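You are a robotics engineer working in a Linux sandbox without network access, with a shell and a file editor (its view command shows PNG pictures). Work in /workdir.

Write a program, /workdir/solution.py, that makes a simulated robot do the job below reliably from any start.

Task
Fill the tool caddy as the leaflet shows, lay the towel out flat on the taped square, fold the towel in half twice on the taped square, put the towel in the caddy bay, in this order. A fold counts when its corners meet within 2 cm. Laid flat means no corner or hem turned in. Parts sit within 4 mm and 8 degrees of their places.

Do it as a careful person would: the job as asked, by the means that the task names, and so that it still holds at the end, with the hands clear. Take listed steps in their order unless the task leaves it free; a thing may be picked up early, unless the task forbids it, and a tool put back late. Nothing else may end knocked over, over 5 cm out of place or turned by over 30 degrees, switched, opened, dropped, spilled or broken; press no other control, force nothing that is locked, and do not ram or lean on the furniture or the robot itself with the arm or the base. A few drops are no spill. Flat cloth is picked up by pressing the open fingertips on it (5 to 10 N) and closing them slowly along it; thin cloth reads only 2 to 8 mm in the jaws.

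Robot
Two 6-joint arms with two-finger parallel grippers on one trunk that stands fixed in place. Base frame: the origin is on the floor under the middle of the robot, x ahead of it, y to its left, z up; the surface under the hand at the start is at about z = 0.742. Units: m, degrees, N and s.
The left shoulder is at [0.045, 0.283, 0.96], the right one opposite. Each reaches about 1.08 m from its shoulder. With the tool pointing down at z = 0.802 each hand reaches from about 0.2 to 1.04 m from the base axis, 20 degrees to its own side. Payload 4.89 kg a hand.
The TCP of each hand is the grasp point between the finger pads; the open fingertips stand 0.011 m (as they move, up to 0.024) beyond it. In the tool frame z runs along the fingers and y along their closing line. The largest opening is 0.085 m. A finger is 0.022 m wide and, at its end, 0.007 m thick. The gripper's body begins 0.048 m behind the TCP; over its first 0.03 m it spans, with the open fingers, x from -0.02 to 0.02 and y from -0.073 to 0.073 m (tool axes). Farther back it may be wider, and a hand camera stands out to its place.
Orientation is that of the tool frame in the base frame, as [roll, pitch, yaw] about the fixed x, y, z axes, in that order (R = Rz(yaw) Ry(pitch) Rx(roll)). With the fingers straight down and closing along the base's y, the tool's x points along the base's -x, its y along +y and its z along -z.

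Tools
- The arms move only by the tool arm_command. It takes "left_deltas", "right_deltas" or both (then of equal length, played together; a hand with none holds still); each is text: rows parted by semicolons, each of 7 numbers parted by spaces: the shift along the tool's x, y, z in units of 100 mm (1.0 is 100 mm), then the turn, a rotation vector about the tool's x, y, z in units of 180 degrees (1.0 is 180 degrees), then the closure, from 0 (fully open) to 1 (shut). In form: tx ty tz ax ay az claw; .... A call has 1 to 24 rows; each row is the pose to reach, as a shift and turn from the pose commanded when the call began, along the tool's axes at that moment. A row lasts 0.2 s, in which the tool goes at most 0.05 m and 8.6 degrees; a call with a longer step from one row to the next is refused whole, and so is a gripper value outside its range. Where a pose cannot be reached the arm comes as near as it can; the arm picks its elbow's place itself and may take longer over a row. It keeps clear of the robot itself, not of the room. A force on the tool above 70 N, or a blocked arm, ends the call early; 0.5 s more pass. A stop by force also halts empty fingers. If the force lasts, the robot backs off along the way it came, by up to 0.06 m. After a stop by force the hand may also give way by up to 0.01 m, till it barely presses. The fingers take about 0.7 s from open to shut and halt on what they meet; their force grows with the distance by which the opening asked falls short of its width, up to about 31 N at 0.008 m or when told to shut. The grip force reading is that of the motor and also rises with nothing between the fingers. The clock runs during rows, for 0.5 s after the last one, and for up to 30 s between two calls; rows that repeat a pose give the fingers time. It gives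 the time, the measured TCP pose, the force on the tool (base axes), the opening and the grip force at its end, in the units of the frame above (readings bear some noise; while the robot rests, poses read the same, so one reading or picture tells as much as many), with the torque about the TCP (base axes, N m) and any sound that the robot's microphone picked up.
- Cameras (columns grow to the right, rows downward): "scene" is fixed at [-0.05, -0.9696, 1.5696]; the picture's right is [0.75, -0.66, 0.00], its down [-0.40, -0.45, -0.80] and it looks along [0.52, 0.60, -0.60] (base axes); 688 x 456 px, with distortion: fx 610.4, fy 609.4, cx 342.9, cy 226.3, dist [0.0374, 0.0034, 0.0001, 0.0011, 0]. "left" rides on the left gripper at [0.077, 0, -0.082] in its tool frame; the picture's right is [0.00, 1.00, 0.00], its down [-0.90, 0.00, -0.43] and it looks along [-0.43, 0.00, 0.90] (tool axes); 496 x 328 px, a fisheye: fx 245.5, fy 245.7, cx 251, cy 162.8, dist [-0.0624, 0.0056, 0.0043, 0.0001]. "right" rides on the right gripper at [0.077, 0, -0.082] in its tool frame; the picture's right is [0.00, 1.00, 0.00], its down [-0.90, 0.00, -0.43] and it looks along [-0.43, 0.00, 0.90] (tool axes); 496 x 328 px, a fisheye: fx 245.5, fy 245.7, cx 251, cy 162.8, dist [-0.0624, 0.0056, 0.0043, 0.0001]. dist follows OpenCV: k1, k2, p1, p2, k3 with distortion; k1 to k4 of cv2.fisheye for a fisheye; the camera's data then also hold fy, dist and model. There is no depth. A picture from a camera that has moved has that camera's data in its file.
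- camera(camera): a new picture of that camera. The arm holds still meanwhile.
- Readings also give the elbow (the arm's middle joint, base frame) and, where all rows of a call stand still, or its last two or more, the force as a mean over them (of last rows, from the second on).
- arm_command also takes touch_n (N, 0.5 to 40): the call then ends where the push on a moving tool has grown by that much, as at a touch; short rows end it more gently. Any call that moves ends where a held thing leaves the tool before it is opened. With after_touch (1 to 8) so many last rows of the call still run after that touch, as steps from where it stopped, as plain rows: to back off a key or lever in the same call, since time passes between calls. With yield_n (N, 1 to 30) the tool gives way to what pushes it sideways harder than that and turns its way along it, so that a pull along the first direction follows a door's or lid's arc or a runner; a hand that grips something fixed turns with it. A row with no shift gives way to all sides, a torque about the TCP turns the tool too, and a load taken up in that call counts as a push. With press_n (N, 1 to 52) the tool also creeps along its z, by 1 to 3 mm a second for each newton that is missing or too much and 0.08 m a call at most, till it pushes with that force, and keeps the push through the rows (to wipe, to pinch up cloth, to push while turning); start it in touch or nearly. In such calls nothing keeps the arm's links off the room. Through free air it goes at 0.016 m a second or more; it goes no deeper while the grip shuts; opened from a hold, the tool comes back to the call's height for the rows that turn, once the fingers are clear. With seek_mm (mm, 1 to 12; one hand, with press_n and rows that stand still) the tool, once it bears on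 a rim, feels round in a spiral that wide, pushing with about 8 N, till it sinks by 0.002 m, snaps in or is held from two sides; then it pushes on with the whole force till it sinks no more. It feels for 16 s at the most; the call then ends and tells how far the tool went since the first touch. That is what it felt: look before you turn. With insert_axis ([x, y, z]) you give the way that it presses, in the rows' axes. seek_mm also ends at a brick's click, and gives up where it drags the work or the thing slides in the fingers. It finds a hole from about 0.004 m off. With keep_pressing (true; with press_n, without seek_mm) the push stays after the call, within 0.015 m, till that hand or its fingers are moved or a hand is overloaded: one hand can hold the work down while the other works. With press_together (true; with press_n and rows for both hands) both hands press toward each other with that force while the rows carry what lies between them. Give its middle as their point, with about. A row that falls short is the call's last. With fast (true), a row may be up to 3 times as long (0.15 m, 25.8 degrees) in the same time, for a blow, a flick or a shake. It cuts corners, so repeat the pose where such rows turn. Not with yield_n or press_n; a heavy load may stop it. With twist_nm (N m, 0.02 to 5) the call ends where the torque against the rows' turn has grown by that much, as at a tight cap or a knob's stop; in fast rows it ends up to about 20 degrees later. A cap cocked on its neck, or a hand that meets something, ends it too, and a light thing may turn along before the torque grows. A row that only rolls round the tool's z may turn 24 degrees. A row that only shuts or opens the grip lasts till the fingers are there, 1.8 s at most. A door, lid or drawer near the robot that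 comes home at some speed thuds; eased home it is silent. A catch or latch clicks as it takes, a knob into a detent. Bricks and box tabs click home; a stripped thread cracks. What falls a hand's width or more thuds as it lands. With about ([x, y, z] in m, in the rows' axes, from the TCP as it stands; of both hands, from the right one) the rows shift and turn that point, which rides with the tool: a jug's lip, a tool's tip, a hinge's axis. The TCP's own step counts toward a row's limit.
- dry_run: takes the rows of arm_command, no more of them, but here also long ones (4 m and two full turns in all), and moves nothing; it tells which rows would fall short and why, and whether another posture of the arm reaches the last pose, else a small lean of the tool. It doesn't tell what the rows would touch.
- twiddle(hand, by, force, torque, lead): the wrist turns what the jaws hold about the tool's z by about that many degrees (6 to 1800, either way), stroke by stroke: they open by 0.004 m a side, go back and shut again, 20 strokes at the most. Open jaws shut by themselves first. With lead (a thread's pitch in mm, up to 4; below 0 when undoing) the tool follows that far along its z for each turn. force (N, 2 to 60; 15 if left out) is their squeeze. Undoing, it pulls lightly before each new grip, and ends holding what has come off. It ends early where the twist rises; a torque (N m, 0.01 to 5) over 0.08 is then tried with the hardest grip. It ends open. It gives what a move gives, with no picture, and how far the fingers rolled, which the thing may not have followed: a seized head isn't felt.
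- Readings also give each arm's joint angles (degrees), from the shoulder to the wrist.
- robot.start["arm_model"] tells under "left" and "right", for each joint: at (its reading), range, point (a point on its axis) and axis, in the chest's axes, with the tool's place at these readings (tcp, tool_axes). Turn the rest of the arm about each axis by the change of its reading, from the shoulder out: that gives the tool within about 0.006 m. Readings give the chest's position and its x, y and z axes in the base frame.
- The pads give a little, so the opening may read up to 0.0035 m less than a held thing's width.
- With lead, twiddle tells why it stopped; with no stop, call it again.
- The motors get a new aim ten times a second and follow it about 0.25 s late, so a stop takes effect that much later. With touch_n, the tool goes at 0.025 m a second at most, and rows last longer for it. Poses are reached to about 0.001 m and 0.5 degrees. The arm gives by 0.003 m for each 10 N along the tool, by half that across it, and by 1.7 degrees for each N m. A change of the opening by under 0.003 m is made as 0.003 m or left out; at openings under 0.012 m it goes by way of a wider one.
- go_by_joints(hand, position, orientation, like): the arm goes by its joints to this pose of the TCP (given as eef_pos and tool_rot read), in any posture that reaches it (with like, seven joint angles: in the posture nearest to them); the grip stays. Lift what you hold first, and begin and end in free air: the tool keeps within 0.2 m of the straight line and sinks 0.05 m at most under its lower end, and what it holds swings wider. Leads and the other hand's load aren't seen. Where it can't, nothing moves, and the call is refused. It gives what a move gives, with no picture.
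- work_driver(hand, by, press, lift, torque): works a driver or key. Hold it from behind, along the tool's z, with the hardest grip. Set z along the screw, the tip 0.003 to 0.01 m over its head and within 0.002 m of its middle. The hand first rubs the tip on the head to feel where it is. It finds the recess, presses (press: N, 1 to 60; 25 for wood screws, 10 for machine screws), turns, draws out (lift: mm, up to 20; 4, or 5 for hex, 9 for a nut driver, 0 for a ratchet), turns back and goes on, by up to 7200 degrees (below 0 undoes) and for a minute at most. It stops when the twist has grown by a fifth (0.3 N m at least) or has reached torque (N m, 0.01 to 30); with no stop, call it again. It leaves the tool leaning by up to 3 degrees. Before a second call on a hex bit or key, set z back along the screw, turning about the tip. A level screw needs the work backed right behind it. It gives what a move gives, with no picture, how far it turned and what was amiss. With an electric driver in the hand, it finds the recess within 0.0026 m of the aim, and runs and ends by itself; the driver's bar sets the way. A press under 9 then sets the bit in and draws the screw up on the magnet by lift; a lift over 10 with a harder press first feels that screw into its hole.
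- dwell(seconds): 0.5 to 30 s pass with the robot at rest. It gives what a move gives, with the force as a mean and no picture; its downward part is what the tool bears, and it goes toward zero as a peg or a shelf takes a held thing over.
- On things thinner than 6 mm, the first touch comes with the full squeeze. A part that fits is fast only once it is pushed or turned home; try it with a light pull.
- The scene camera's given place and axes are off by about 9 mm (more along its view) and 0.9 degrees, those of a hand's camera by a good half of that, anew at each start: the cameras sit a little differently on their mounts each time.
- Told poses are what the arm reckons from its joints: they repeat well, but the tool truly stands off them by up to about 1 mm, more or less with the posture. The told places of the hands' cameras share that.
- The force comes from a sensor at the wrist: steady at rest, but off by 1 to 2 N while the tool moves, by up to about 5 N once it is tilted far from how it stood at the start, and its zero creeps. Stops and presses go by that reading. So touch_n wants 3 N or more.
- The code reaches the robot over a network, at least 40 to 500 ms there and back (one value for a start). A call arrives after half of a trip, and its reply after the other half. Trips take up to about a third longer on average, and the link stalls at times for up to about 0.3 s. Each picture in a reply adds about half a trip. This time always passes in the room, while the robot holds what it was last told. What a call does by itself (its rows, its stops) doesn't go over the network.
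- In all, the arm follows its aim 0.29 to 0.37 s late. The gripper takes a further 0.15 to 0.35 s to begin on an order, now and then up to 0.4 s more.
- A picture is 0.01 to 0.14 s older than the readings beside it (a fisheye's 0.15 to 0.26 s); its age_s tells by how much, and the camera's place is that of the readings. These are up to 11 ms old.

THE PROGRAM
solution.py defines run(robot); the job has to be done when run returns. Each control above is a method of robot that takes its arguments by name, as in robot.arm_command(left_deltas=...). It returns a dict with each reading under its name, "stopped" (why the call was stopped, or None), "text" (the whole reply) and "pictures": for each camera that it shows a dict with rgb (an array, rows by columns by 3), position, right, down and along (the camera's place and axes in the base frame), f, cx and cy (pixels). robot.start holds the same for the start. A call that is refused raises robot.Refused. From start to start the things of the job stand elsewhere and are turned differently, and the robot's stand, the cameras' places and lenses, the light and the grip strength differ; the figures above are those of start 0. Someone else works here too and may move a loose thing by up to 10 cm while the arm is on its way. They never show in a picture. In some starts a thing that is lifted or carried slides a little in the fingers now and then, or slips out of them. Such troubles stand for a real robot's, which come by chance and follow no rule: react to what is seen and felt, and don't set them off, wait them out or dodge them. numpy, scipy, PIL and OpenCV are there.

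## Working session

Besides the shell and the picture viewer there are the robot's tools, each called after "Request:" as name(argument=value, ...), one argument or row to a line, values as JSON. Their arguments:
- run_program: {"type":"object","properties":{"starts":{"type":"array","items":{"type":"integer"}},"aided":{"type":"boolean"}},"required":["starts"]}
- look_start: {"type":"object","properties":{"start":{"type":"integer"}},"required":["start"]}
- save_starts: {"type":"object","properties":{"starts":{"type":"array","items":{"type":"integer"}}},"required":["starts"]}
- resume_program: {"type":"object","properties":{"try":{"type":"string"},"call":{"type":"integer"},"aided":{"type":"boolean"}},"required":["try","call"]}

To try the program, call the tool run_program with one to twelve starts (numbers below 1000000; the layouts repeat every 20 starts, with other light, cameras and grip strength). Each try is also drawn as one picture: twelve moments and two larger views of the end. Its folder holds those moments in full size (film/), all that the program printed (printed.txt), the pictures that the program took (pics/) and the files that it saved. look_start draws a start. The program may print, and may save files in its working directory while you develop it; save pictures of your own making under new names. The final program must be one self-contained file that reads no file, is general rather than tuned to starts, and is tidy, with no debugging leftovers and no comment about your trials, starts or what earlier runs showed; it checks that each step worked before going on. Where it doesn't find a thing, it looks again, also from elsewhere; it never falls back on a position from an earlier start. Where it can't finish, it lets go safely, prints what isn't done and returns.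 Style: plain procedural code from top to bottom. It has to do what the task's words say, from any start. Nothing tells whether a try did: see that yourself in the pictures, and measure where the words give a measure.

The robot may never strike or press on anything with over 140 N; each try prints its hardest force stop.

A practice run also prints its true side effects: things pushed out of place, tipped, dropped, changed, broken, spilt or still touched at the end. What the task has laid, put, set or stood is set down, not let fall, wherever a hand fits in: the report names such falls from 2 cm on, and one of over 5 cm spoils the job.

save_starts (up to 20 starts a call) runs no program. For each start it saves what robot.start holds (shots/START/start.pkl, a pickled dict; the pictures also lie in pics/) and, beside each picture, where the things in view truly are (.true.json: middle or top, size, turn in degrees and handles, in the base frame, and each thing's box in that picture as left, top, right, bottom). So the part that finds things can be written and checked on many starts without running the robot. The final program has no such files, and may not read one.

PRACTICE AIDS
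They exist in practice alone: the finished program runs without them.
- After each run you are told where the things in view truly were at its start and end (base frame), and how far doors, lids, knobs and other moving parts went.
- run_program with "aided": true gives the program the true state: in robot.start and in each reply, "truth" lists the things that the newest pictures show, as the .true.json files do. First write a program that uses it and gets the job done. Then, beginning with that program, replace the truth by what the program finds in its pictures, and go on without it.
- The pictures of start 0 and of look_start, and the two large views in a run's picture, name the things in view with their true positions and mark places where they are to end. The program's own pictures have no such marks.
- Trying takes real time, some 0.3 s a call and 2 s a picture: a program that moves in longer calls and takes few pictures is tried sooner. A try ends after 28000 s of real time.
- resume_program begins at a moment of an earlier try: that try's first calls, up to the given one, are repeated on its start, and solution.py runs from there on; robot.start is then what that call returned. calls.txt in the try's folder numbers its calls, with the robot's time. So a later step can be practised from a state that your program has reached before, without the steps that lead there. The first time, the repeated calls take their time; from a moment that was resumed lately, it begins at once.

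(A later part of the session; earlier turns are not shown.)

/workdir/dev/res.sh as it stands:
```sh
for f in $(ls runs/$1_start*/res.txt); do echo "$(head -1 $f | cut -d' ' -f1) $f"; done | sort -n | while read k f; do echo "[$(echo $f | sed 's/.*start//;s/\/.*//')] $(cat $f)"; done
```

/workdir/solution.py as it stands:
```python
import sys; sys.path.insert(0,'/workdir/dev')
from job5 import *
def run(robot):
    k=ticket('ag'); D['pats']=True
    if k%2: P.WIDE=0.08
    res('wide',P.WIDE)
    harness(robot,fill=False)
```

Request:
run_program(
  starts=[502,522,503,405,409,411,414,418,432,424,421,430],
  aided=true,
)

```text
start 502: the program ran to its end; ended at 399 s after 214 calls; force stops 0; side effects: none; picture: runs/065_start502/film.png
truly, at the start (base frame, m): tool caddy middle [0.447, -0.068, 0.756], turned -161.0 degrees; agate mortar middle [0.327, -0.325, 0.761], turned -90.0 degrees; brass sieve middle [0.4, -0.325, 0.76], turned -90.0 degrees; agate pestle middle [0.458, -0.325, 0.783], turned -90.0 degrees; powder brush middle [0.509, -0.325, 0.797], turned -90.0 degrees; micro spatula middle [0.56, -0.325, 0.802], turned -90.0 degrees; towel middle [0.4, 0.183, 0.759], its own corners [[0.331, 0.112, 0.743], [0.33, 0.197, 0.762], [0.423, 0.341, 0.743], [0.489, 0.111, 0.764]], 33% lying open; taped square top [0.5, 0.26, 0.742], turned -90.0 degrees; caddy bay top [0.435, -0.034, 0.746], turned -161.0 degrees; grinding kit leaflet middle [0.755, -0.2, 0.875], turned -98.0 degrees; white drying tray middle [0.44, -0.325, 0.754], turned -90.0 degrees
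truly, at the end (base frame, m): tool caddy middle [0.447, -0.068, 0.756], turned -161.0 degrees; agate mortar middle [0.327, -0.325, 0.761], turned -90.0 degrees; brass sieve middle [0.4, -0.325, 0.76], turned -90.0 degrees; agate pestle middle [0.458, -0.325, 0.783], turned -90.0 degrees; powder brush middle [0.509, -0.325, 0.797], turned -90.0 degrees; micro spatula middle [0.56, -0.325, 0.802], turned -90.0 degrees; towel middle [0.431, -0.041, 0.753], its own corners [[0.524, -0.092, 0.755], [0.498, -0.092, 0.747], [0.527, -0.085, 0.747], [0.528, -0.085, 0.754]], 25% lying open; taped square top [0.5, 0.26, 0.742], turned -90.0 degrees; caddy bay top [0.435, -0.034, 0.746], turned -161.0 degrees; white drying tray middle [0.44, -0.325, 0.754], turned -90.0 degrees; grinding kit leaflet middle [0.755, -0.2, 0.875], turned -98.0 degrees

start 522: the program ran to its end; ended at 426 s after 238 calls; force stops 0; side effects: none; picture: runs/065_start522/film.png
truly, at the start (base frame, m): tool caddy middle [0.447, -0.068, 0.756], turned -161.0 degrees; agate mortar middle [0.327, -0.325, 0.761], turned -90.0 degrees; brass sieve middle [0.4, -0.325, 0.76], turned -90.0 degrees; agate pestle middle [0.458, -0.325, 0.783], turned -90.0 degrees; powder brush middle [0.509, -0.325, 0.797], turned -90.0 degrees; micro spatula middle [0.56, -0.325, 0.802], turned -90.0 degrees; towel middle [0.4, 0.183, 0.759], its own corners [[0.331, 0.112, 0.743], [0.33, 0.197, 0.762], [0.423, 0.341, 0.743], [0.489, 0.111, 0.764]], 33% lying open; taped square top [0.5, 0.26, 0.742], turned -90.0 degrees; caddy bay top [0.435, -0.034, 0.746], turned -161.0 degrees; grinding kit leaflet middle [0.755, -0.2, 0.875], turned -98.0 degrees; white drying tray middle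 [0.44, -0.325, 0.754], turned -90.0 degrees
truly, at the end (base frame, m): tool caddy middle [0.447, -0.068, 0.756], turned -161.0 degrees; agate mortar middle [0.327, -0.325, 0.761], turned -90.0 degrees; brass sieve middle [0.4, -0.325, 0.76], turned -90.0 degrees; agate pestle middle [0.458, -0.325, 0.783], turned -90.0 degrees; powder brush middle [0.509, -0.325, 0.797], turned -90.0 degrees; micro spatula middle [0.56, -0.325, 0.802], turned -90.0 degrees; towel middle [0.433, -0.038, 0.751], its own corners [[0.532, -0.078, 0.753], [0.498, -0.088, 0.747], [0.525, -0.088, 0.747], [0.533, -0.087, 0.749]], 26% lying open; taped square top [0.5, 0.26, 0.742], turned -90.0 degrees; caddy bay top [0.435, -0.034, 0.746], turned -161.0 degrees; white drying tray middle [0.44, -0.325, 0.754], turned -90.0 degrees; grinding kit leaflet middle [0.755, -0.2, 0.875], turned -98.0 degrees

start 503: the program ran to its end; ended at 236 s after 132 calls; force stops 0; side effects: none; picture: runs/065_start503/film.png
truly, at the start (base frame, m): tool caddy middle [0.522, -0.098, 0.756], turned 178.0 degrees; agate mortar middle [0.377, -0.325, 0.761], turned -90.0 degrees; brass sieve middle [0.45, -0.325, 0.76], turned -90.0 degrees; agate pestle middle [0.508, -0.325, 0.783], turned -90.0 degrees; powder brush middle [0.559, -0.325, 0.797], turned -90.0 degrees; micro spatula middle [0.61, -0.325, 0.802], turned -90.0 degrees; towel middle [0.438, 0.155, 0.758], its own corners [[0.396, 0.101, 0.743], [0.373, 0.196, 0.757], [0.438, 0.306, 0.743], [0.537, 0.076, 0.743]], 32% lying open; taped square top [0.55, 0.26, 0.742], turned -90.0 degrees; caddy bay top [0.524, -0.062, 0.746], turned 178.0 degrees; grinding kit leaflet middle [0.825, -0.132, 0.875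], turned -96.0 degrees; white drying tray middle [0.49, -0.325, 0.754], turned -90.0 degrees
truly, at the end (base frame, m): tool caddy middle [0.522, -0.098, 0.756], turned 178.0 degrees; agate mortar middle [0.377, -0.325, 0.761], turned -90.0 degrees; brass sieve middle [0.45, -0.325, 0.76], turned -90.0 degrees; agate pestle middle [0.508, -0.325, 0.783], turned -90.0 degrees; powder brush middle [0.559, -0.325, 0.797], turned -90.0 degrees; micro spatula middle [0.61, -0.325, 0.802], turned -90.0 degrees; towel middle [0.511, -0.061, 0.754], its own corners [[0.587, -0.137, 0.751], [0.58, -0.137, 0.747], [0.591, -0.127, 0.748], [0.589, -0.135, 0.75]], 24% lying open; taped square top [0.55, 0.26, 0.742], turned -90.0 degrees; caddy bay top [0.524, -0.062, 0.746], turned 178.0 degrees; grinding kit leaflet middle [0.825, -0.132, 0.875], turned -96.0 degrees; white drying tray middle [0.49, -0.325, 0.754], turned -90.0 degrees

start 405: the program ran to its end; ended at 257 s after 134 calls; force stops 0; side effects: none; picture: runs/065_start405/film.png
truly, at the start (base frame, m): tool caddy middle [0.594, -0.176, 0.756], turned -94.0 degrees; agate mortar middle [0.485, -0.382, 0.761], turned -92.0 degrees; brass sieve middle [0.558, -0.384, 0.76], turned -92.0 degrees; agate pestle middle [0.616, -0.386, 0.783], turned -92.0 degrees; powder brush middle [0.667, -0.387, 0.797], turned -92.0 degrees; micro spatula middle [0.718, -0.389, 0.802], turned -92.0 degrees; towel middle [0.582, 0.112, 0.759], its own corners [[0.569, 0.025, 0.743], [0.506, 0.139, 0.769], [0.523, 0.265, 0.743], [0.676, 0.093, 0.743]], 33% lying open; taped square top [0.65, 0.21, 0.742], turned -90.0 degrees; caddy bay top [0.557, -0.173, 0.746], turned -94.0 degrees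; white drying tray middle [0.598, -0.385, 0.754], turned -92.0 degrees; grinding kit leaflet middle [0.917, -0.289, 0.875], turned -76.0 degrees
truly, at the end (base frame, m): tool caddy middle [0.594, -0.176, 0.756], turned -94.0 degrees; agate mortar middle [0.485, -0.382, 0.761], turned -92.0 degrees; brass sieve middle [0.558, -0.384, 0.76], turned -92.0 degrees; agate pestle middle [0.616, -0.386, 0.783], turned -92.0 degrees; powder brush middle [0.667, -0.387, 0.797], turned -92.0 degrees; micro spatula middle [0.718, -0.389, 0.802], turned -92.0 degrees; towel middle [0.559, -0.176, 0.751], its own corners [[0.635, -0.255, 0.752], [0.615, -0.264, 0.747], [0.628, -0.254, 0.747], [0.633, -0.26, 0.748]], 26% lying open; taped square top [0.65, 0.21, 0.742], turned -90.0 degrees; caddy bay top [0.557, -0.173, 0.746], turned -94.0 degrees; white drying tray middle [0.598, -0.385, 0.754], turned -92.0 degrees; grinding kit leaflet middle [0.917, -0.289, 0.875], turned -76.0 degrees

start 409: the program ran to its end; ended at 245 s after 135 calls; force stops 0; side effects: none; picture: runs/065_start409/film.png
truly, at the start (base frame, m): tool caddy middle [0.519, -0.186, 0.756], turned -90.0 degrees; agate mortar middle [0.377, -0.375, 0.761], turned -90.0 degrees; brass sieve middle [0.45, -0.375, 0.76], turned -90.0 degrees; agate pestle middle [0.508, -0.375, 0.783], turned -90.0 degrees; powder brush middle [0.559, -0.375, 0.797], turned -90.0 degrees; micro spatula middle [0.61, -0.375, 0.802], turned -90.0 degrees; towel middle [0.508, 0.109, 0.759], its own corners [[0.457, 0.019, 0.743], [0.424, 0.132, 0.746], [0.51, 0.277, 0.743], [0.615, 0.04, 0.743]], 35% lying open; taped square top [0.55, 0.21, 0.742], turned -90.0 degrees; caddy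 bay top [0.482, -0.186, 0.746], turned -90.0 degrees; grinding kit leaflet middle [0.831, -0.22, 0.875], turned -77.0 degrees; white drying tray middle [0.49, -0.375, 0.754], turned -90.0 degrees
truly, at the end (base frame, m): tool caddy middle [0.519, -0.186, 0.756], turned -90.0 degrees; agate mortar middle [0.377, -0.375, 0.761], turned -90.0 degrees; brass sieve middle [0.45, -0.375, 0.76], turned -90.0 degrees; agate pestle middle [0.508, -0.375, 0.783], turned -90.0 degrees; powder brush middle [0.559, -0.375, 0.797], turned -90.0 degrees; micro spatula middle [0.61, -0.375, 0.802], turned -90.0 degrees; towel middle [0.487, -0.182, 0.752], its own corners [[0.435, -0.171, 0.759], [0.553, -0.265, 0.747], [0.561, -0.263, 0.748], [0.56, -0.275, 0.756]], 26% lying open; taped square top [0.55, 0.21, 0.742], turned -90.0 degrees; caddy bay top [0.482, -0.186, 0.746], turned -90.0 degrees; white drying tray middle [0.49, -0.375, 0.754], turned -90.0 degrees; grinding kit leaflet middle [0.831, -0.22, 0.875], turned -77.0 degrees

start 411: the program ran to its end; ended at 277 s after 135 calls; force stops 0; side effects: none; picture: runs/065_start411/film.png
truly, at the start (base frame, m): tool caddy middle [0.515, -0.129, 0.756], turned -91.0 degrees; agate mortar middle [0.427, -0.325, 0.761], turned -90.0 degrees; brass sieve middle [0.5, -0.325, 0.76], turned -90.0 degrees; agate pestle middle [0.558, -0.325, 0.783], turned -90.0 degrees; powder brush middle [0.609, -0.325, 0.797], turned -90.0 degrees; micro spatula middle [0.66, -0.325, 0.802], turned -90.0 degrees; towel middle [0.481, 0.194, 0.756], its own corners [[0.422, 0.122, 0.743], [0.408, 0.22, 0.743], [0.466, 0.35, 0.743], [0.635, 0.174, 0.744]], 37% lying open; taped square top [0.6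, 0.26, 0.742], turned -90.0 degrees; caddy bay top [0.479, -0.128, 0.746], turned -91.0 degrees; white drying tray middle [0.54, -0.325, 0.754], turned -90.0 degrees; grinding kit leaflet middle [0.865, -0.227, 0.875], turned -89.0 degrees
truly, at the end (base frame, m): tool caddy middle [0.515, -0.129, 0.756], turned -91.0 degrees; agate mortar middle [0.427, -0.325, 0.761], turned -90.0 degrees; brass sieve middle [0.5, -0.325, 0.76], turned -90.0 degrees; agate pestle middle [0.558, -0.325, 0.783], turned -90.0 degrees; powder brush middle [0.609, -0.325, 0.797], turned -90.0 degrees; micro spatula middle [0.66, -0.325, 0.802], turned -90.0 degrees; towel middle [0.472, -0.128, 0.753], its own corners [[0.554, -0.193, 0.752], [0.549, -0.2, 0.747], [0.55, -0.192, 0.748], [0.555, -0.195, 0.75]], 24% lying open; taped square top [0.6, 0.26, 0.742], turned -90.0 degrees; caddy bay top [0.479, -0.128, 0.746], turned -91.0 degrees; white drying tray middle [0.54, -0.325, 0.754], turned -90.0 degrees; grinding kit leaflet middle [0.865, -0.227, 0.875], turned -89.0 degrees

start 414: the program ran to its end; ended at 273 s after 134 calls; force stops 0; side effects: none; picture: runs/065_start414/film.png
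truly, at the start (base frame, m): tool caddy middle [0.587, -0.17, 0.756], turned -87.0 degrees; agate mortar middle [0.475, -0.381, 0.761], turned -86.0 degrees; brass sieve middle [0.548, -0.375, 0.76], turned -86.0 degrees; agate pestle middle [0.606, -0.371, 0.783], turned -86.0 degrees; powder brush middle [0.657, -0.367, 0.797], turned -86.0 degrees; micro spatula middle [0.707, -0.363, 0.802], turned -86.0 degrees; towel middle [0.594, 0.152, 0.758], its own corners [[0.543, 0.095, 0.743], [0.514, 0.178, 0.744], [0.6, 0.307, 0.743], [0.693, 0.071, 0.743]], 32% lying open; taped square top [0.65, 0.21, 0.742], turned -90.0 degrees; caddy bay top [0.55, -0.172, 0.746], turned -87.0 degrees; white drying tray middle [0.588, -0.372, 0.754], turned -86.0 degrees; grinding kit leaflet middle [0.915, -0.261, 0.875], turned -79.0 degrees
truly, at the end (base frame, m): tool caddy middle [0.587, -0.17, 0.756], turned -87.0 degrees; agate mortar middle [0.475, -0.381, 0.761], turned -86.0 degrees; brass sieve middle [0.548, -0.375, 0.76], turned -86.0 degrees; agate pestle middle [0.606, -0.371, 0.783], turned -86.0 degrees; powder brush middle [0.657, -0.367, 0.797], turned -86.0 degrees; micro spatula middle [0.707, -0.363, 0.802], turned -86.0 degrees; towel middle [0.549, -0.175, 0.753], its own corners [[0.635, -0.24, 0.753], [0.622, -0.249, 0.747], [0.633, -0.235, 0.748], [0.635, -0.242, 0.751]], 25% lying open; taped square top [0.65, 0.21, 0.742], turned -90.0 degrees; caddy bay top [0.55, -0.172, 0.746], turned -87.0 degrees; white drying tray middle [0.588, -0.372, 0.754], turned -86.0 degrees; grinding kit leaflet middle [0.915, -0.261, 0.875], turned -79.0 degrees

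start 418: the program ran to its end; ended at 235 s after 134 calls; force stops 0; side effects: none; picture: runs/065_start418/film.png
truly, at the start (base frame, m): tool caddy middle [0.602, -0.076, 0.756], turned -89.0 degrees; agate mortar middle [0.48, -0.279, 0.761], turned -91.0 degrees; brass sieve middle [0.553, -0.28, 0.76], turned -91.0 degrees; agate pestle middle [0.611, -0.281, 0.783], turned -91.0 degrees; powder brush middle [0.662, -0.282, 0.797], turned -91.0 degrees; micro spatula middle [0.713, -0.282, 0.802], turned -91.0 degrees; towel middle [0.532, 0.275, 0.758], its own corners [[0.473, 0.214, 0.743], [0.475, 0.334, 0.756], [0.536, 0.43, 0.743], [0.63, 0.195, 0.743]], 33% lying open; taped square top [0.65, 0.31, 0.742], turned -90.0 degrees; caddy bay top [0.566, -0.077, 0.746], turned -89.0 degrees
truly, at the end (base frame, m): tool caddy middle [0.602, -0.076, 0.756], turned -89.0 degrees; agate mortar middle [0.48, -0.279, 0.761], turned -91.0 degrees; brass sieve middle [0.553, -0.28, 0.76], turned -91.0 degrees; agate pestle middle [0.611, -0.281, 0.783], turned -91.0 degrees; powder brush middle [0.662, -0.282, 0.797], turned -91.0 degrees; micro spatula middle [0.713, -0.282, 0.802], turned -91.0 degrees; towel middle [0.563, -0.079, 0.753], its own corners [[0.638, -0.15, 0.749], [0.632, -0.149, 0.747], [0.637, -0.143, 0.749], [0.639, -0.141, 0.75]], 24% lying open; taped square top [0.65, 0.31, 0.742], turned -90.0 degrees; caddy bay top [0.566, -0.077, 0.746], turned -89.0 degrees; white drying tray middle [0.593, -0.281, 0.754], turned -91.0 degrees; grinding kit leaflet middle [0.928, -0.083, 0.875], turned -99.0 degrees

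start 432: the program ran to its end; ended at 342 s after 179 calls; force stops 0; side effects: none; picture: runs/065_start432/film.png
truly, at the start (base frame, m): tool caddy middle [0.461, -0.128, 0.756], turned -94.0 degrees; agate mortar middle [0.338, -0.327, 0.761], turned -89.0 degrees; brass sieve middle [0.411, -0.326, 0.76], turned -89.0 degrees; agate pestle middle [0.469, -0.325, 0.783], turned -89.0 degrees; powder brush middle [0.52, -0.324, 0.797], turned -89.0 degrees; micro spatula middle [0.571, -0.323, 0.802], turned -89.0 degrees; towel middle [0.404, 0.161, 0.759], its own corners [[0.346, 0.117, 0.743], [0.35, 0.208, 0.75], [0.454, 0.306, 0.744], [0.504, 0.074, 0.743]], 33% lying open; taped square top [0.5, 0.26, 0.742], turned -90.0 degrees; caddy bay top [0.424, -0.125, 0.746], turned -94.0 degrees; grinding kit leaflet middle [0.765, -0.223, 0.875], turned -93.0 degrees; white drying tray middle [0.451, -0.325, 0.754], turned -89.0 degrees
truly, at the end (base frame, m): tool caddy middle [0.461, -0.128, 0.756], turned -94.0 degrees; agate mortar middle [0.338, -0.327, 0.761], turned -89.0 degrees; brass sieve middle [0.411, -0.326, 0.76], turned -89.0 degrees; agate pestle middle [0.469, -0.325, 0.783], turned -89.0 degrees; powder brush middle [0.52, -0.324, 0.797], turned -89.0 degrees; micro spatula middle [0.571, -0.323, 0.802], turned -89.0 degrees; towel middle [0.422, -0.125, 0.754], its own corners [[0.499, -0.207, 0.751], [0.483, -0.206, 0.747], [0.494, -0.199, 0.747], [0.5, -0.208, 0.748]], 25% lying open; taped square top [0.5, 0.26, 0.742], turned -90.0 degrees; caddy bay top [0.424, -0.125, 0.746], turned -94.0 degrees; white drying tray middle [0.451, -0.325, 0.754], turned -89.0 degrees; grinding kit leaflet middle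 [0.765, -0.223, 0.875], turned -93.0 degrees

start 424: the program ran to its end; ended at 277 s after 139 calls; force stops 0; side effects: none; picture: runs/065_start424/film.png
truly, at the start (base frame, m): tool caddy middle [0.491, -0.206, 0.756], turned -103.0 degrees; agate mortar middle [0.377, -0.425, 0.761], turned -90.0 degrees; brass sieve middle [0.45, -0.425, 0.76], turned -90.0 degrees; agate pestle middle [0.508, -0.425, 0.783], turned -90.0 degrees; powder brush middle [0.559, -0.425, 0.797], turned -90.0 degrees; micro spatula middle [0.61, -0.425, 0.802], turned -90.0 degrees; towel middle [0.442, 0.036, 0.759], its own corners [[0.397, -0.03, 0.743], [0.421, 0.098, 0.753], [0.436, 0.19, 0.743], [0.553, -0.023, 0.743]], 32% lying open; taped square top [0.55, 0.16, 0.742], turned -90.0 degrees; caddy bay top [0.455, -0.198, 0.746], turned -103.0 degrees; white drying tray middle [0.49, -0.425, 0.754], turned -90.0 degrees; grinding kit leaflet middle [0.807, -0.232, 0.875], turned -91.0 degrees
truly, at the end (base frame, m): tool caddy middle [0.491, -0.206, 0.756], turned -103.0 degrees; agate mortar middle [0.377, -0.425, 0.761], turned -90.0 degrees; brass sieve middle [0.45, -0.425, 0.76], turned -90.0 degrees; agate pestle middle [0.508, -0.425, 0.783], turned -90.0 degrees; powder brush middle [0.559, -0.425, 0.797], turned -90.0 degrees; micro spatula middle [0.61, -0.425, 0.802], turned -90.0 degrees; towel middle [0.452, -0.192, 0.754], its own corners [[0.508, -0.286, 0.749], [0.5, -0.286, 0.747], [0.504, -0.285, 0.748], [0.503, -0.288, 0.749]], 23% lying open; taped square top [0.55, 0.16, 0.742], turned -90.0 degrees; caddy bay top [0.455, -0.198, 0.746], turned -103.0 degrees; white drying tray middle [0.49, -0.425, 0.754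], turned -90.0 degrees; grinding kit leaflet middle [0.807, -0.232, 0.875], turned -91.0 degrees

start 421: the program ran to its end; ended at 252 s after 136 calls; force stops 0; side effects: none; picture: runs/065_start421/film.png
truly, at the start (base frame, m): tool caddy middle [0.624, -0.077, 0.756], turned -93.0 degrees; agate mortar middle [0.478, -0.285, 0.761], turned -90.0 degrees; brass sieve middle [0.551, -0.286, 0.76], turned -90.0 degrees; agate pestle middle [0.609, -0.286, 0.783], turned -90.0 degrees; powder brush middle [0.66, -0.286, 0.797], turned -90.0 degrees; micro spatula middle [0.711, -0.286, 0.802], turned -90.0 degrees; towel middle [0.535, 0.241, 0.759], its own corners [[0.491, 0.153, 0.743], [0.51, 0.292, 0.751], [0.501, 0.405, 0.743], [0.678, 0.206, 0.743]], 36% lying open; taped square top [0.65, 0.31, 0.742], turned -90.0 degrees; caddy bay top [0.588, -0.075, 0.746], turned -93.0 degrees; white drying tray middle [0.591, -0.286, 0.754], turned -90.0 degrees; grinding kit leaflet middle [0.919, -0.189, 0.875], turned -88.0 degrees
truly, at the end (base frame, m): tool caddy middle [0.624, -0.077, 0.756], turned -93.0 degrees; agate mortar middle [0.478, -0.285, 0.761], turned -90.0 degrees; brass sieve middle [0.551, -0.286, 0.76], turned -90.0 degrees; agate pestle middle [0.609, -0.286, 0.783], turned -90.0 degrees; powder brush middle [0.66, -0.286, 0.797], turned -90.0 degrees; micro spatula middle [0.711, -0.286, 0.802], turned -90.0 degrees; towel middle [0.592, -0.073, 0.755], its own corners [[0.671, -0.15, 0.749], [0.639, -0.135, 0.747], [0.65, -0.144, 0.747], [0.671, -0.149, 0.747]], 25% lying open; taped square top [0.65, 0.31, 0.742], turned -90.0 degrees; caddy bay top [0.588, -0.075, 0.746], turned -93.0 degrees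; white drying tray middle [0.591, -0.286, 0.754], turned -90.0 degrees; grinding kit leaflet middle [0.919, -0.189, 0.875], turned -88.0 degrees

start 430: the program ran to its end; ended at 240 s after 138 calls; force stops 0; side effects: none; picture: runs/065_start430/film.png
truly, at the start (base frame, m): tool caddy middle [0.629, -0.278, 0.756], turned -94.0 degrees; agate mortar middle [0.527, -0.475, 0.761], turned -90.0 degrees; brass sieve middle [0.6, -0.475, 0.76], turned -90.0 degrees; agate pestle middle [0.658, -0.475, 0.783], turned -90.0 degrees; powder brush middle [0.709, -0.475, 0.797], turned -90.0 degrees; micro spatula middle [0.76, -0.475, 0.802], turned -90.0 degrees; towel middle [0.677, 0.07, 0.758], its own corners [[0.62, 0.022, 0.743], [0.6, 0.106, 0.754], [0.714, 0.229, 0.743], [0.776, -0.017, 0.743]], 36% lying open; taped square top [0.7, 0.11, 0.742], turned -90.0 degrees; caddy bay top [0.593, -0.275, 0.746], turned -94.0 degrees; white drying tray middle [0.64, -0.475, 0.754], turned -90.0 degrees; grinding kit leaflet middle [0.972, -0.339, 0.875], turned -87.0 degrees
truly, at the end (base frame, m): tool caddy middle [0.629, -0.278, 0.756], turned -94.0 degrees; agate mortar middle [0.527, -0.475, 0.761], turned -90.0 degrees; brass sieve middle [0.6, -0.475, 0.76], turned -90.0 degrees; agate pestle middle [0.658, -0.475, 0.783], turned -90.0 degrees; powder brush middle [0.709, -0.475, 0.797], turned -90.0 degrees; micro spatula middle [0.76, -0.475, 0.802], turned -90.0 degrees; towel middle [0.582, -0.275, 0.755], its own corners [[0.651, -0.353, 0.751], [0.633, -0.359, 0.747], [0.641, -0.357, 0.749], [0.654, -0.349, 0.75]], 24% lying open; taped square top [0.7, 0.11, 0.742], turned -90.0 degrees; caddy bay top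 [0.593, -0.276, 0.746], turned -94.0 degrees; white drying tray middle [0.64, -0.475, 0.754], turned -90.0 degrees; grinding kit leaflet middle [0.972, -0.339, 0.875], turned -87.0 degrees
```

```bash
cd /workdir; bash dev/res.sh 065 | grep -v "^PRINT The caddy" | cut -c1-200
```

```text
[405] wide 0.08
lay z[2,1,1,3] open 0.97 top 11 a1.024 hem32 g[30,23] curl0 ->fold_first
  ONCE  [-3,5,0] [-2,7,2] top 9 len [181,179] at [-25,-34] ->fold_second g[23,27]
  TWICE [5,3,2] [14,6,9] [10,12,13] S15/19 ->stow g[80,65]
  pre16 [11,11,5] [17,6,6] [17,11,8] S20/20 g[103] left0 z71
  pre30 [11,11,5] [17,5,6] [18,10,8] S21/21
  BAY   [12,11,5] [18,5,6] [19,11,10] S21/22 True centre [2,-2] t257
[409] wide 0.08
lay z[2,1,1,3] open 0.98 top 11 a1.024 hem32 g[36,27] curl0 ->fold_first
  ONCE  [-4,6,0] [1,9,2] top 8 len [179,178] at [33,-30] ->fold_second g[27,27]
  TWICE [9,3,2] [10,-3,11] [-117,72,9] S147/147 ->stow g[44,27]
  pre16 [7,3,5] [6,-9,9] [-117,93,17] S159/160 g[71] left0 z62
  pre30 [8,3,5] [7,-10,11] [-116,94,17] S161/161
  BAY   [8,2,6] [7,-10,14] [-117,95,17] S162/162 True centre [5,3] t245
[411] wide 0.08
lay z[1,1,1,2] open 0.99 top 11 a1.039 hem32 g[25,25] curl0 ->fold_first
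  ONCE  [-3,6,0] [-2,5,2] top 8 len [181,179] at [-26,-38] ->fold_second g[25,25]
  TWICE [7,3,2] [6,-4,8] [2,-4,11] S7/12 ->stow g[45,48]
  pre16 [0,8,6] [6,6,7] [3,7,9] S8/8 g[104] left0 z67
  pre30 [1,9,6] [7,6,7] [4,8,9] S9/9
  BAY   [1,8,6] [6,5,8] [5,7,10] S8/9 True centre [-6,0] t276
[414] wide 0.08
lay z[1,1,1,1] open 0.99 top 10 a1.025 hem32 g[31,25] curl0 ->fold_first
  ONCE  [-2,4,0] [-2,5,2] top 7 len [179,178] at [-21,-36] ->fold_second g[31,31]
  TWICE [5,2,2] [5,0,10] [0,4,13] S6/12 ->stow g[109,59]
  pre16 [11,13,6] [12,7,8] [11,9,10] S17/17 g[99] left0 z65
  pre30 [12,12,6] [13,6,8] [12,8,10] S17/17
  BAY   [12,13,6] [13,6,9] [13,8,11] S17/17 True centre [-1,-4] t272
[418] wide 0.05
lay z[2,1,1,2] open 0.98 top 11 a1.031 hem32 g[25,29] curl0 ->fold_first
  ONCE  [6,0,1] [-2,3,2] top 16 len [179,179] at [-41,-36] ->fold_second g[40,25]
  TWICE [0,-6,3] [3,-2,10] [-1,-3,12] S6/11 ->stow g[76,65]
  pre16 [4,6,7] [5,10,9] [5,1,7] S11/11 g[87] left0 z67
  pre30 [4,6,7] [6,9,7] [4,0,6] S10/10
  BAY   [5,6,7] [7,8,8] [6,-1,7] S10/11 True centre [-2,-1] t235
[421] wide 0.05
lay z[2,1,1,2] open 0.98 top 11 a1.041 hem32 g[24,24] curl0 ->fold_first
  ONCE  [-2,0,2] [-2,4,2] top 10 len [178,179] at [-39,-36] ->fold_second g[24,32]
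  TWICE [0,1,3] [1,-1,8] [-3,-1,11] S4/10 ->stow g[76,60]
  pre16 [11,-6,5] [31,-9,7] [30,-9,9] S31/32 g[96] left0 z67
  pre30 [12,-8,5] [33,-11,5] [33,-12,7] S34/34
  BAY   [12,-8,5] [33,-12,5] [33,-13,7] S35/35 True centre [5,2] t251
[424] wide 0.05
lay z[1,1,2,2] open 0.98 top 10 a1.032 hem32 g[32,36] curl0 ->fold_first
  ONCE  [1,7,1] [2,6,2] top 8 len [179,177] at [38,-5] ->fold_second g[28,28]
  TWICE [7,-1,3] [8,-5,9] [5,-1,12] S10/12 ->stow g[56,64]
  pre16 [3,2,5] [1,-2,6] [7,1,12] S7/9 g[68] left0 z70
  pre30 [3,2,5] [1,-2,6] [7,1,9] S7/8
  BAY   [4,2,6] [3,-1,7] [8,2,7] S8/8 True centre [-4,5] t276
[430] wide 0.05
lay z[1,4,1,3] open 0.97 top 10 a1.028 hem32 g[24,44] curl0 ->fold_first
  ONCE  [0,5,0] [-2,4,1] top 10 len [181,176] at [-27,-38] ->fold_second g[24,27]
  TWICE [5,0,2] [8,5,9] [3,5,12] S9/12 ->stow g[44,65]
  pre16 [7,3,7] [18,14,9] [15,8,10] S22/22 g[112] left0 z64
  pre30 [7,3,7] [18,14,9] [15,8,9] S22/22
  BAY   [8,3,7] [20,12,8] [17,7,9] S23/23 True centre [-11,-2] t239
[432] wide 0.05
lay z[1,5,2,2] open 0.99 top 10 a1.029 hem32 g[29,24] curl0 ->fold_first
lay z[1,12,2,2] open 0.99 top 12 a1.037 g[24,24] missl missl ->spread
lay z[3,13,1,1] open 0.99 top 13 a1.039 hem01 g[29,24] ->fold_first
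  ONCE  [-2,7,0] [2,6,2] top 11 len [180,180] at [39,-33] ->fold_second g[24,24] missl
  TWICE [7,2,1] [9,-3,8] [7,0,12] S9/13 ->stow g[48,31]
  pre16 [9,10,5] [16,1,5] [15,4,7] S16/16 g[101] left0 z60
  pre30 [10,10,5] [17,1,6] [16,3,8] S17/17
  BAY   [10,8,5] [17,-1,6] [16,0,9] S17/17 True centre [-3,-1] t341
[502] wide 0.08
lay z[2,13,1,10] open 0.99 top 13 a1.048 hem32 drawn hem32 g[36,36] curl0 ->fold_first
lay z[2,14,3,1] open 1.00 top 14 a1.049 g[29,29] missl missl ->spread
lay z[6,24,1,1] open 0.98 top 24 a1.032 hem01 g[29,29] ->spread
lay z[3,24,3,1] open 1.00 top 24 a1.048 hem32 g[29,96] ->fold_first
  ONCE  [-3,2,2] [-3,4,2] top 9 len [183,181] at [41,41] ->fold_second g[29,88] missl
  TWICE [2,1,2] [-1,11,22] [-7,10,21] S12/23 ->stow g[47,44]
  pre16 [30,-2,5] [28,-1,19] [24,-6,16] S30/31 g[133] left0 z53
  pre30 [30,-3,5] [31,-3,13] [25,-7,13] S30/31
  BAY   [30,-3,5] [31,-3,12] [25,-9,13] S30/31 True centre [6,-6] t399
[503] wide 0.05
lay z[2,1,1,2] open 0.99 top 11 a1.034 hem32 g[28,28] curl0 ->fold_first
  ONCE  [-2,7,0] [0,6,2] top 7 len [180,176] at [33,13] ->fold_second g[28,28]
  TWICE [7,2,2] [6,1,9] [3,1,13] S7/12 ->stow g[64,72]
  pre16 [10,11,5] [9,3,11] [7,1,12] S14/14 g[124] left0 z68
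  pre30 [9,11,5] [8,3,9] [6,1,10] S14/14
  BAY   [11,10,6] [9,2,8] [7,0,9] S14/14 True centre [0,-12] t236
[522] wide 0.08
lay z[1,11,1,13] open 0.98 top 13 a1.032 hem32 drawn hem32 g[28,31] curl0 ->fold_first
lay z[1,15,1,18] open 0.98 top 18 a1.035 g[25,36] missl missl ->spread
lay z[3,15,1,17] open 0.99 top 17 a1.038 hem01 g[28,28] ->fold_first
lay z[1,13,3,9] open 1.00 top 13 a1.044 g[28,28] missl missl ->spread
lay z[2,14,2,11] open 0.99 top 14 a1.038 hem01 g[28,25] ->fold_first
  ONCE  [11,22,0] [8,14,10] top 15 len [167,174] at [42,37] ->fold_second g[28,25] missl missl
  TWICE [21,-14,1] [31,-11,2] [33,1,14] S33/35 ->stow g[56,36]
  pre16 [26,-5,5] [33,-6,5] [32,8,20] S33/36 g[56] left0 z60
  pre30 [25,-7,5] [32,-7,6] [34,2,12] S34/35
  BAY   [26,-9,5] [33,-11,7] [35,-2,11] S35/35 True centre [4,-3] t425
```

```bash
cd /workdir; wc -l prog.py solution.py; ls runs | tail -15
```

```text
 1338 prog.py
    7 solution.py
 1345 total
062_start404
063_start404
064_start404
065_start405
065_start409
065_start411
065_start414
065_start418
065_start421
065_start424
065_start430
065_start432
065_start502
065_start503
065_start522
```

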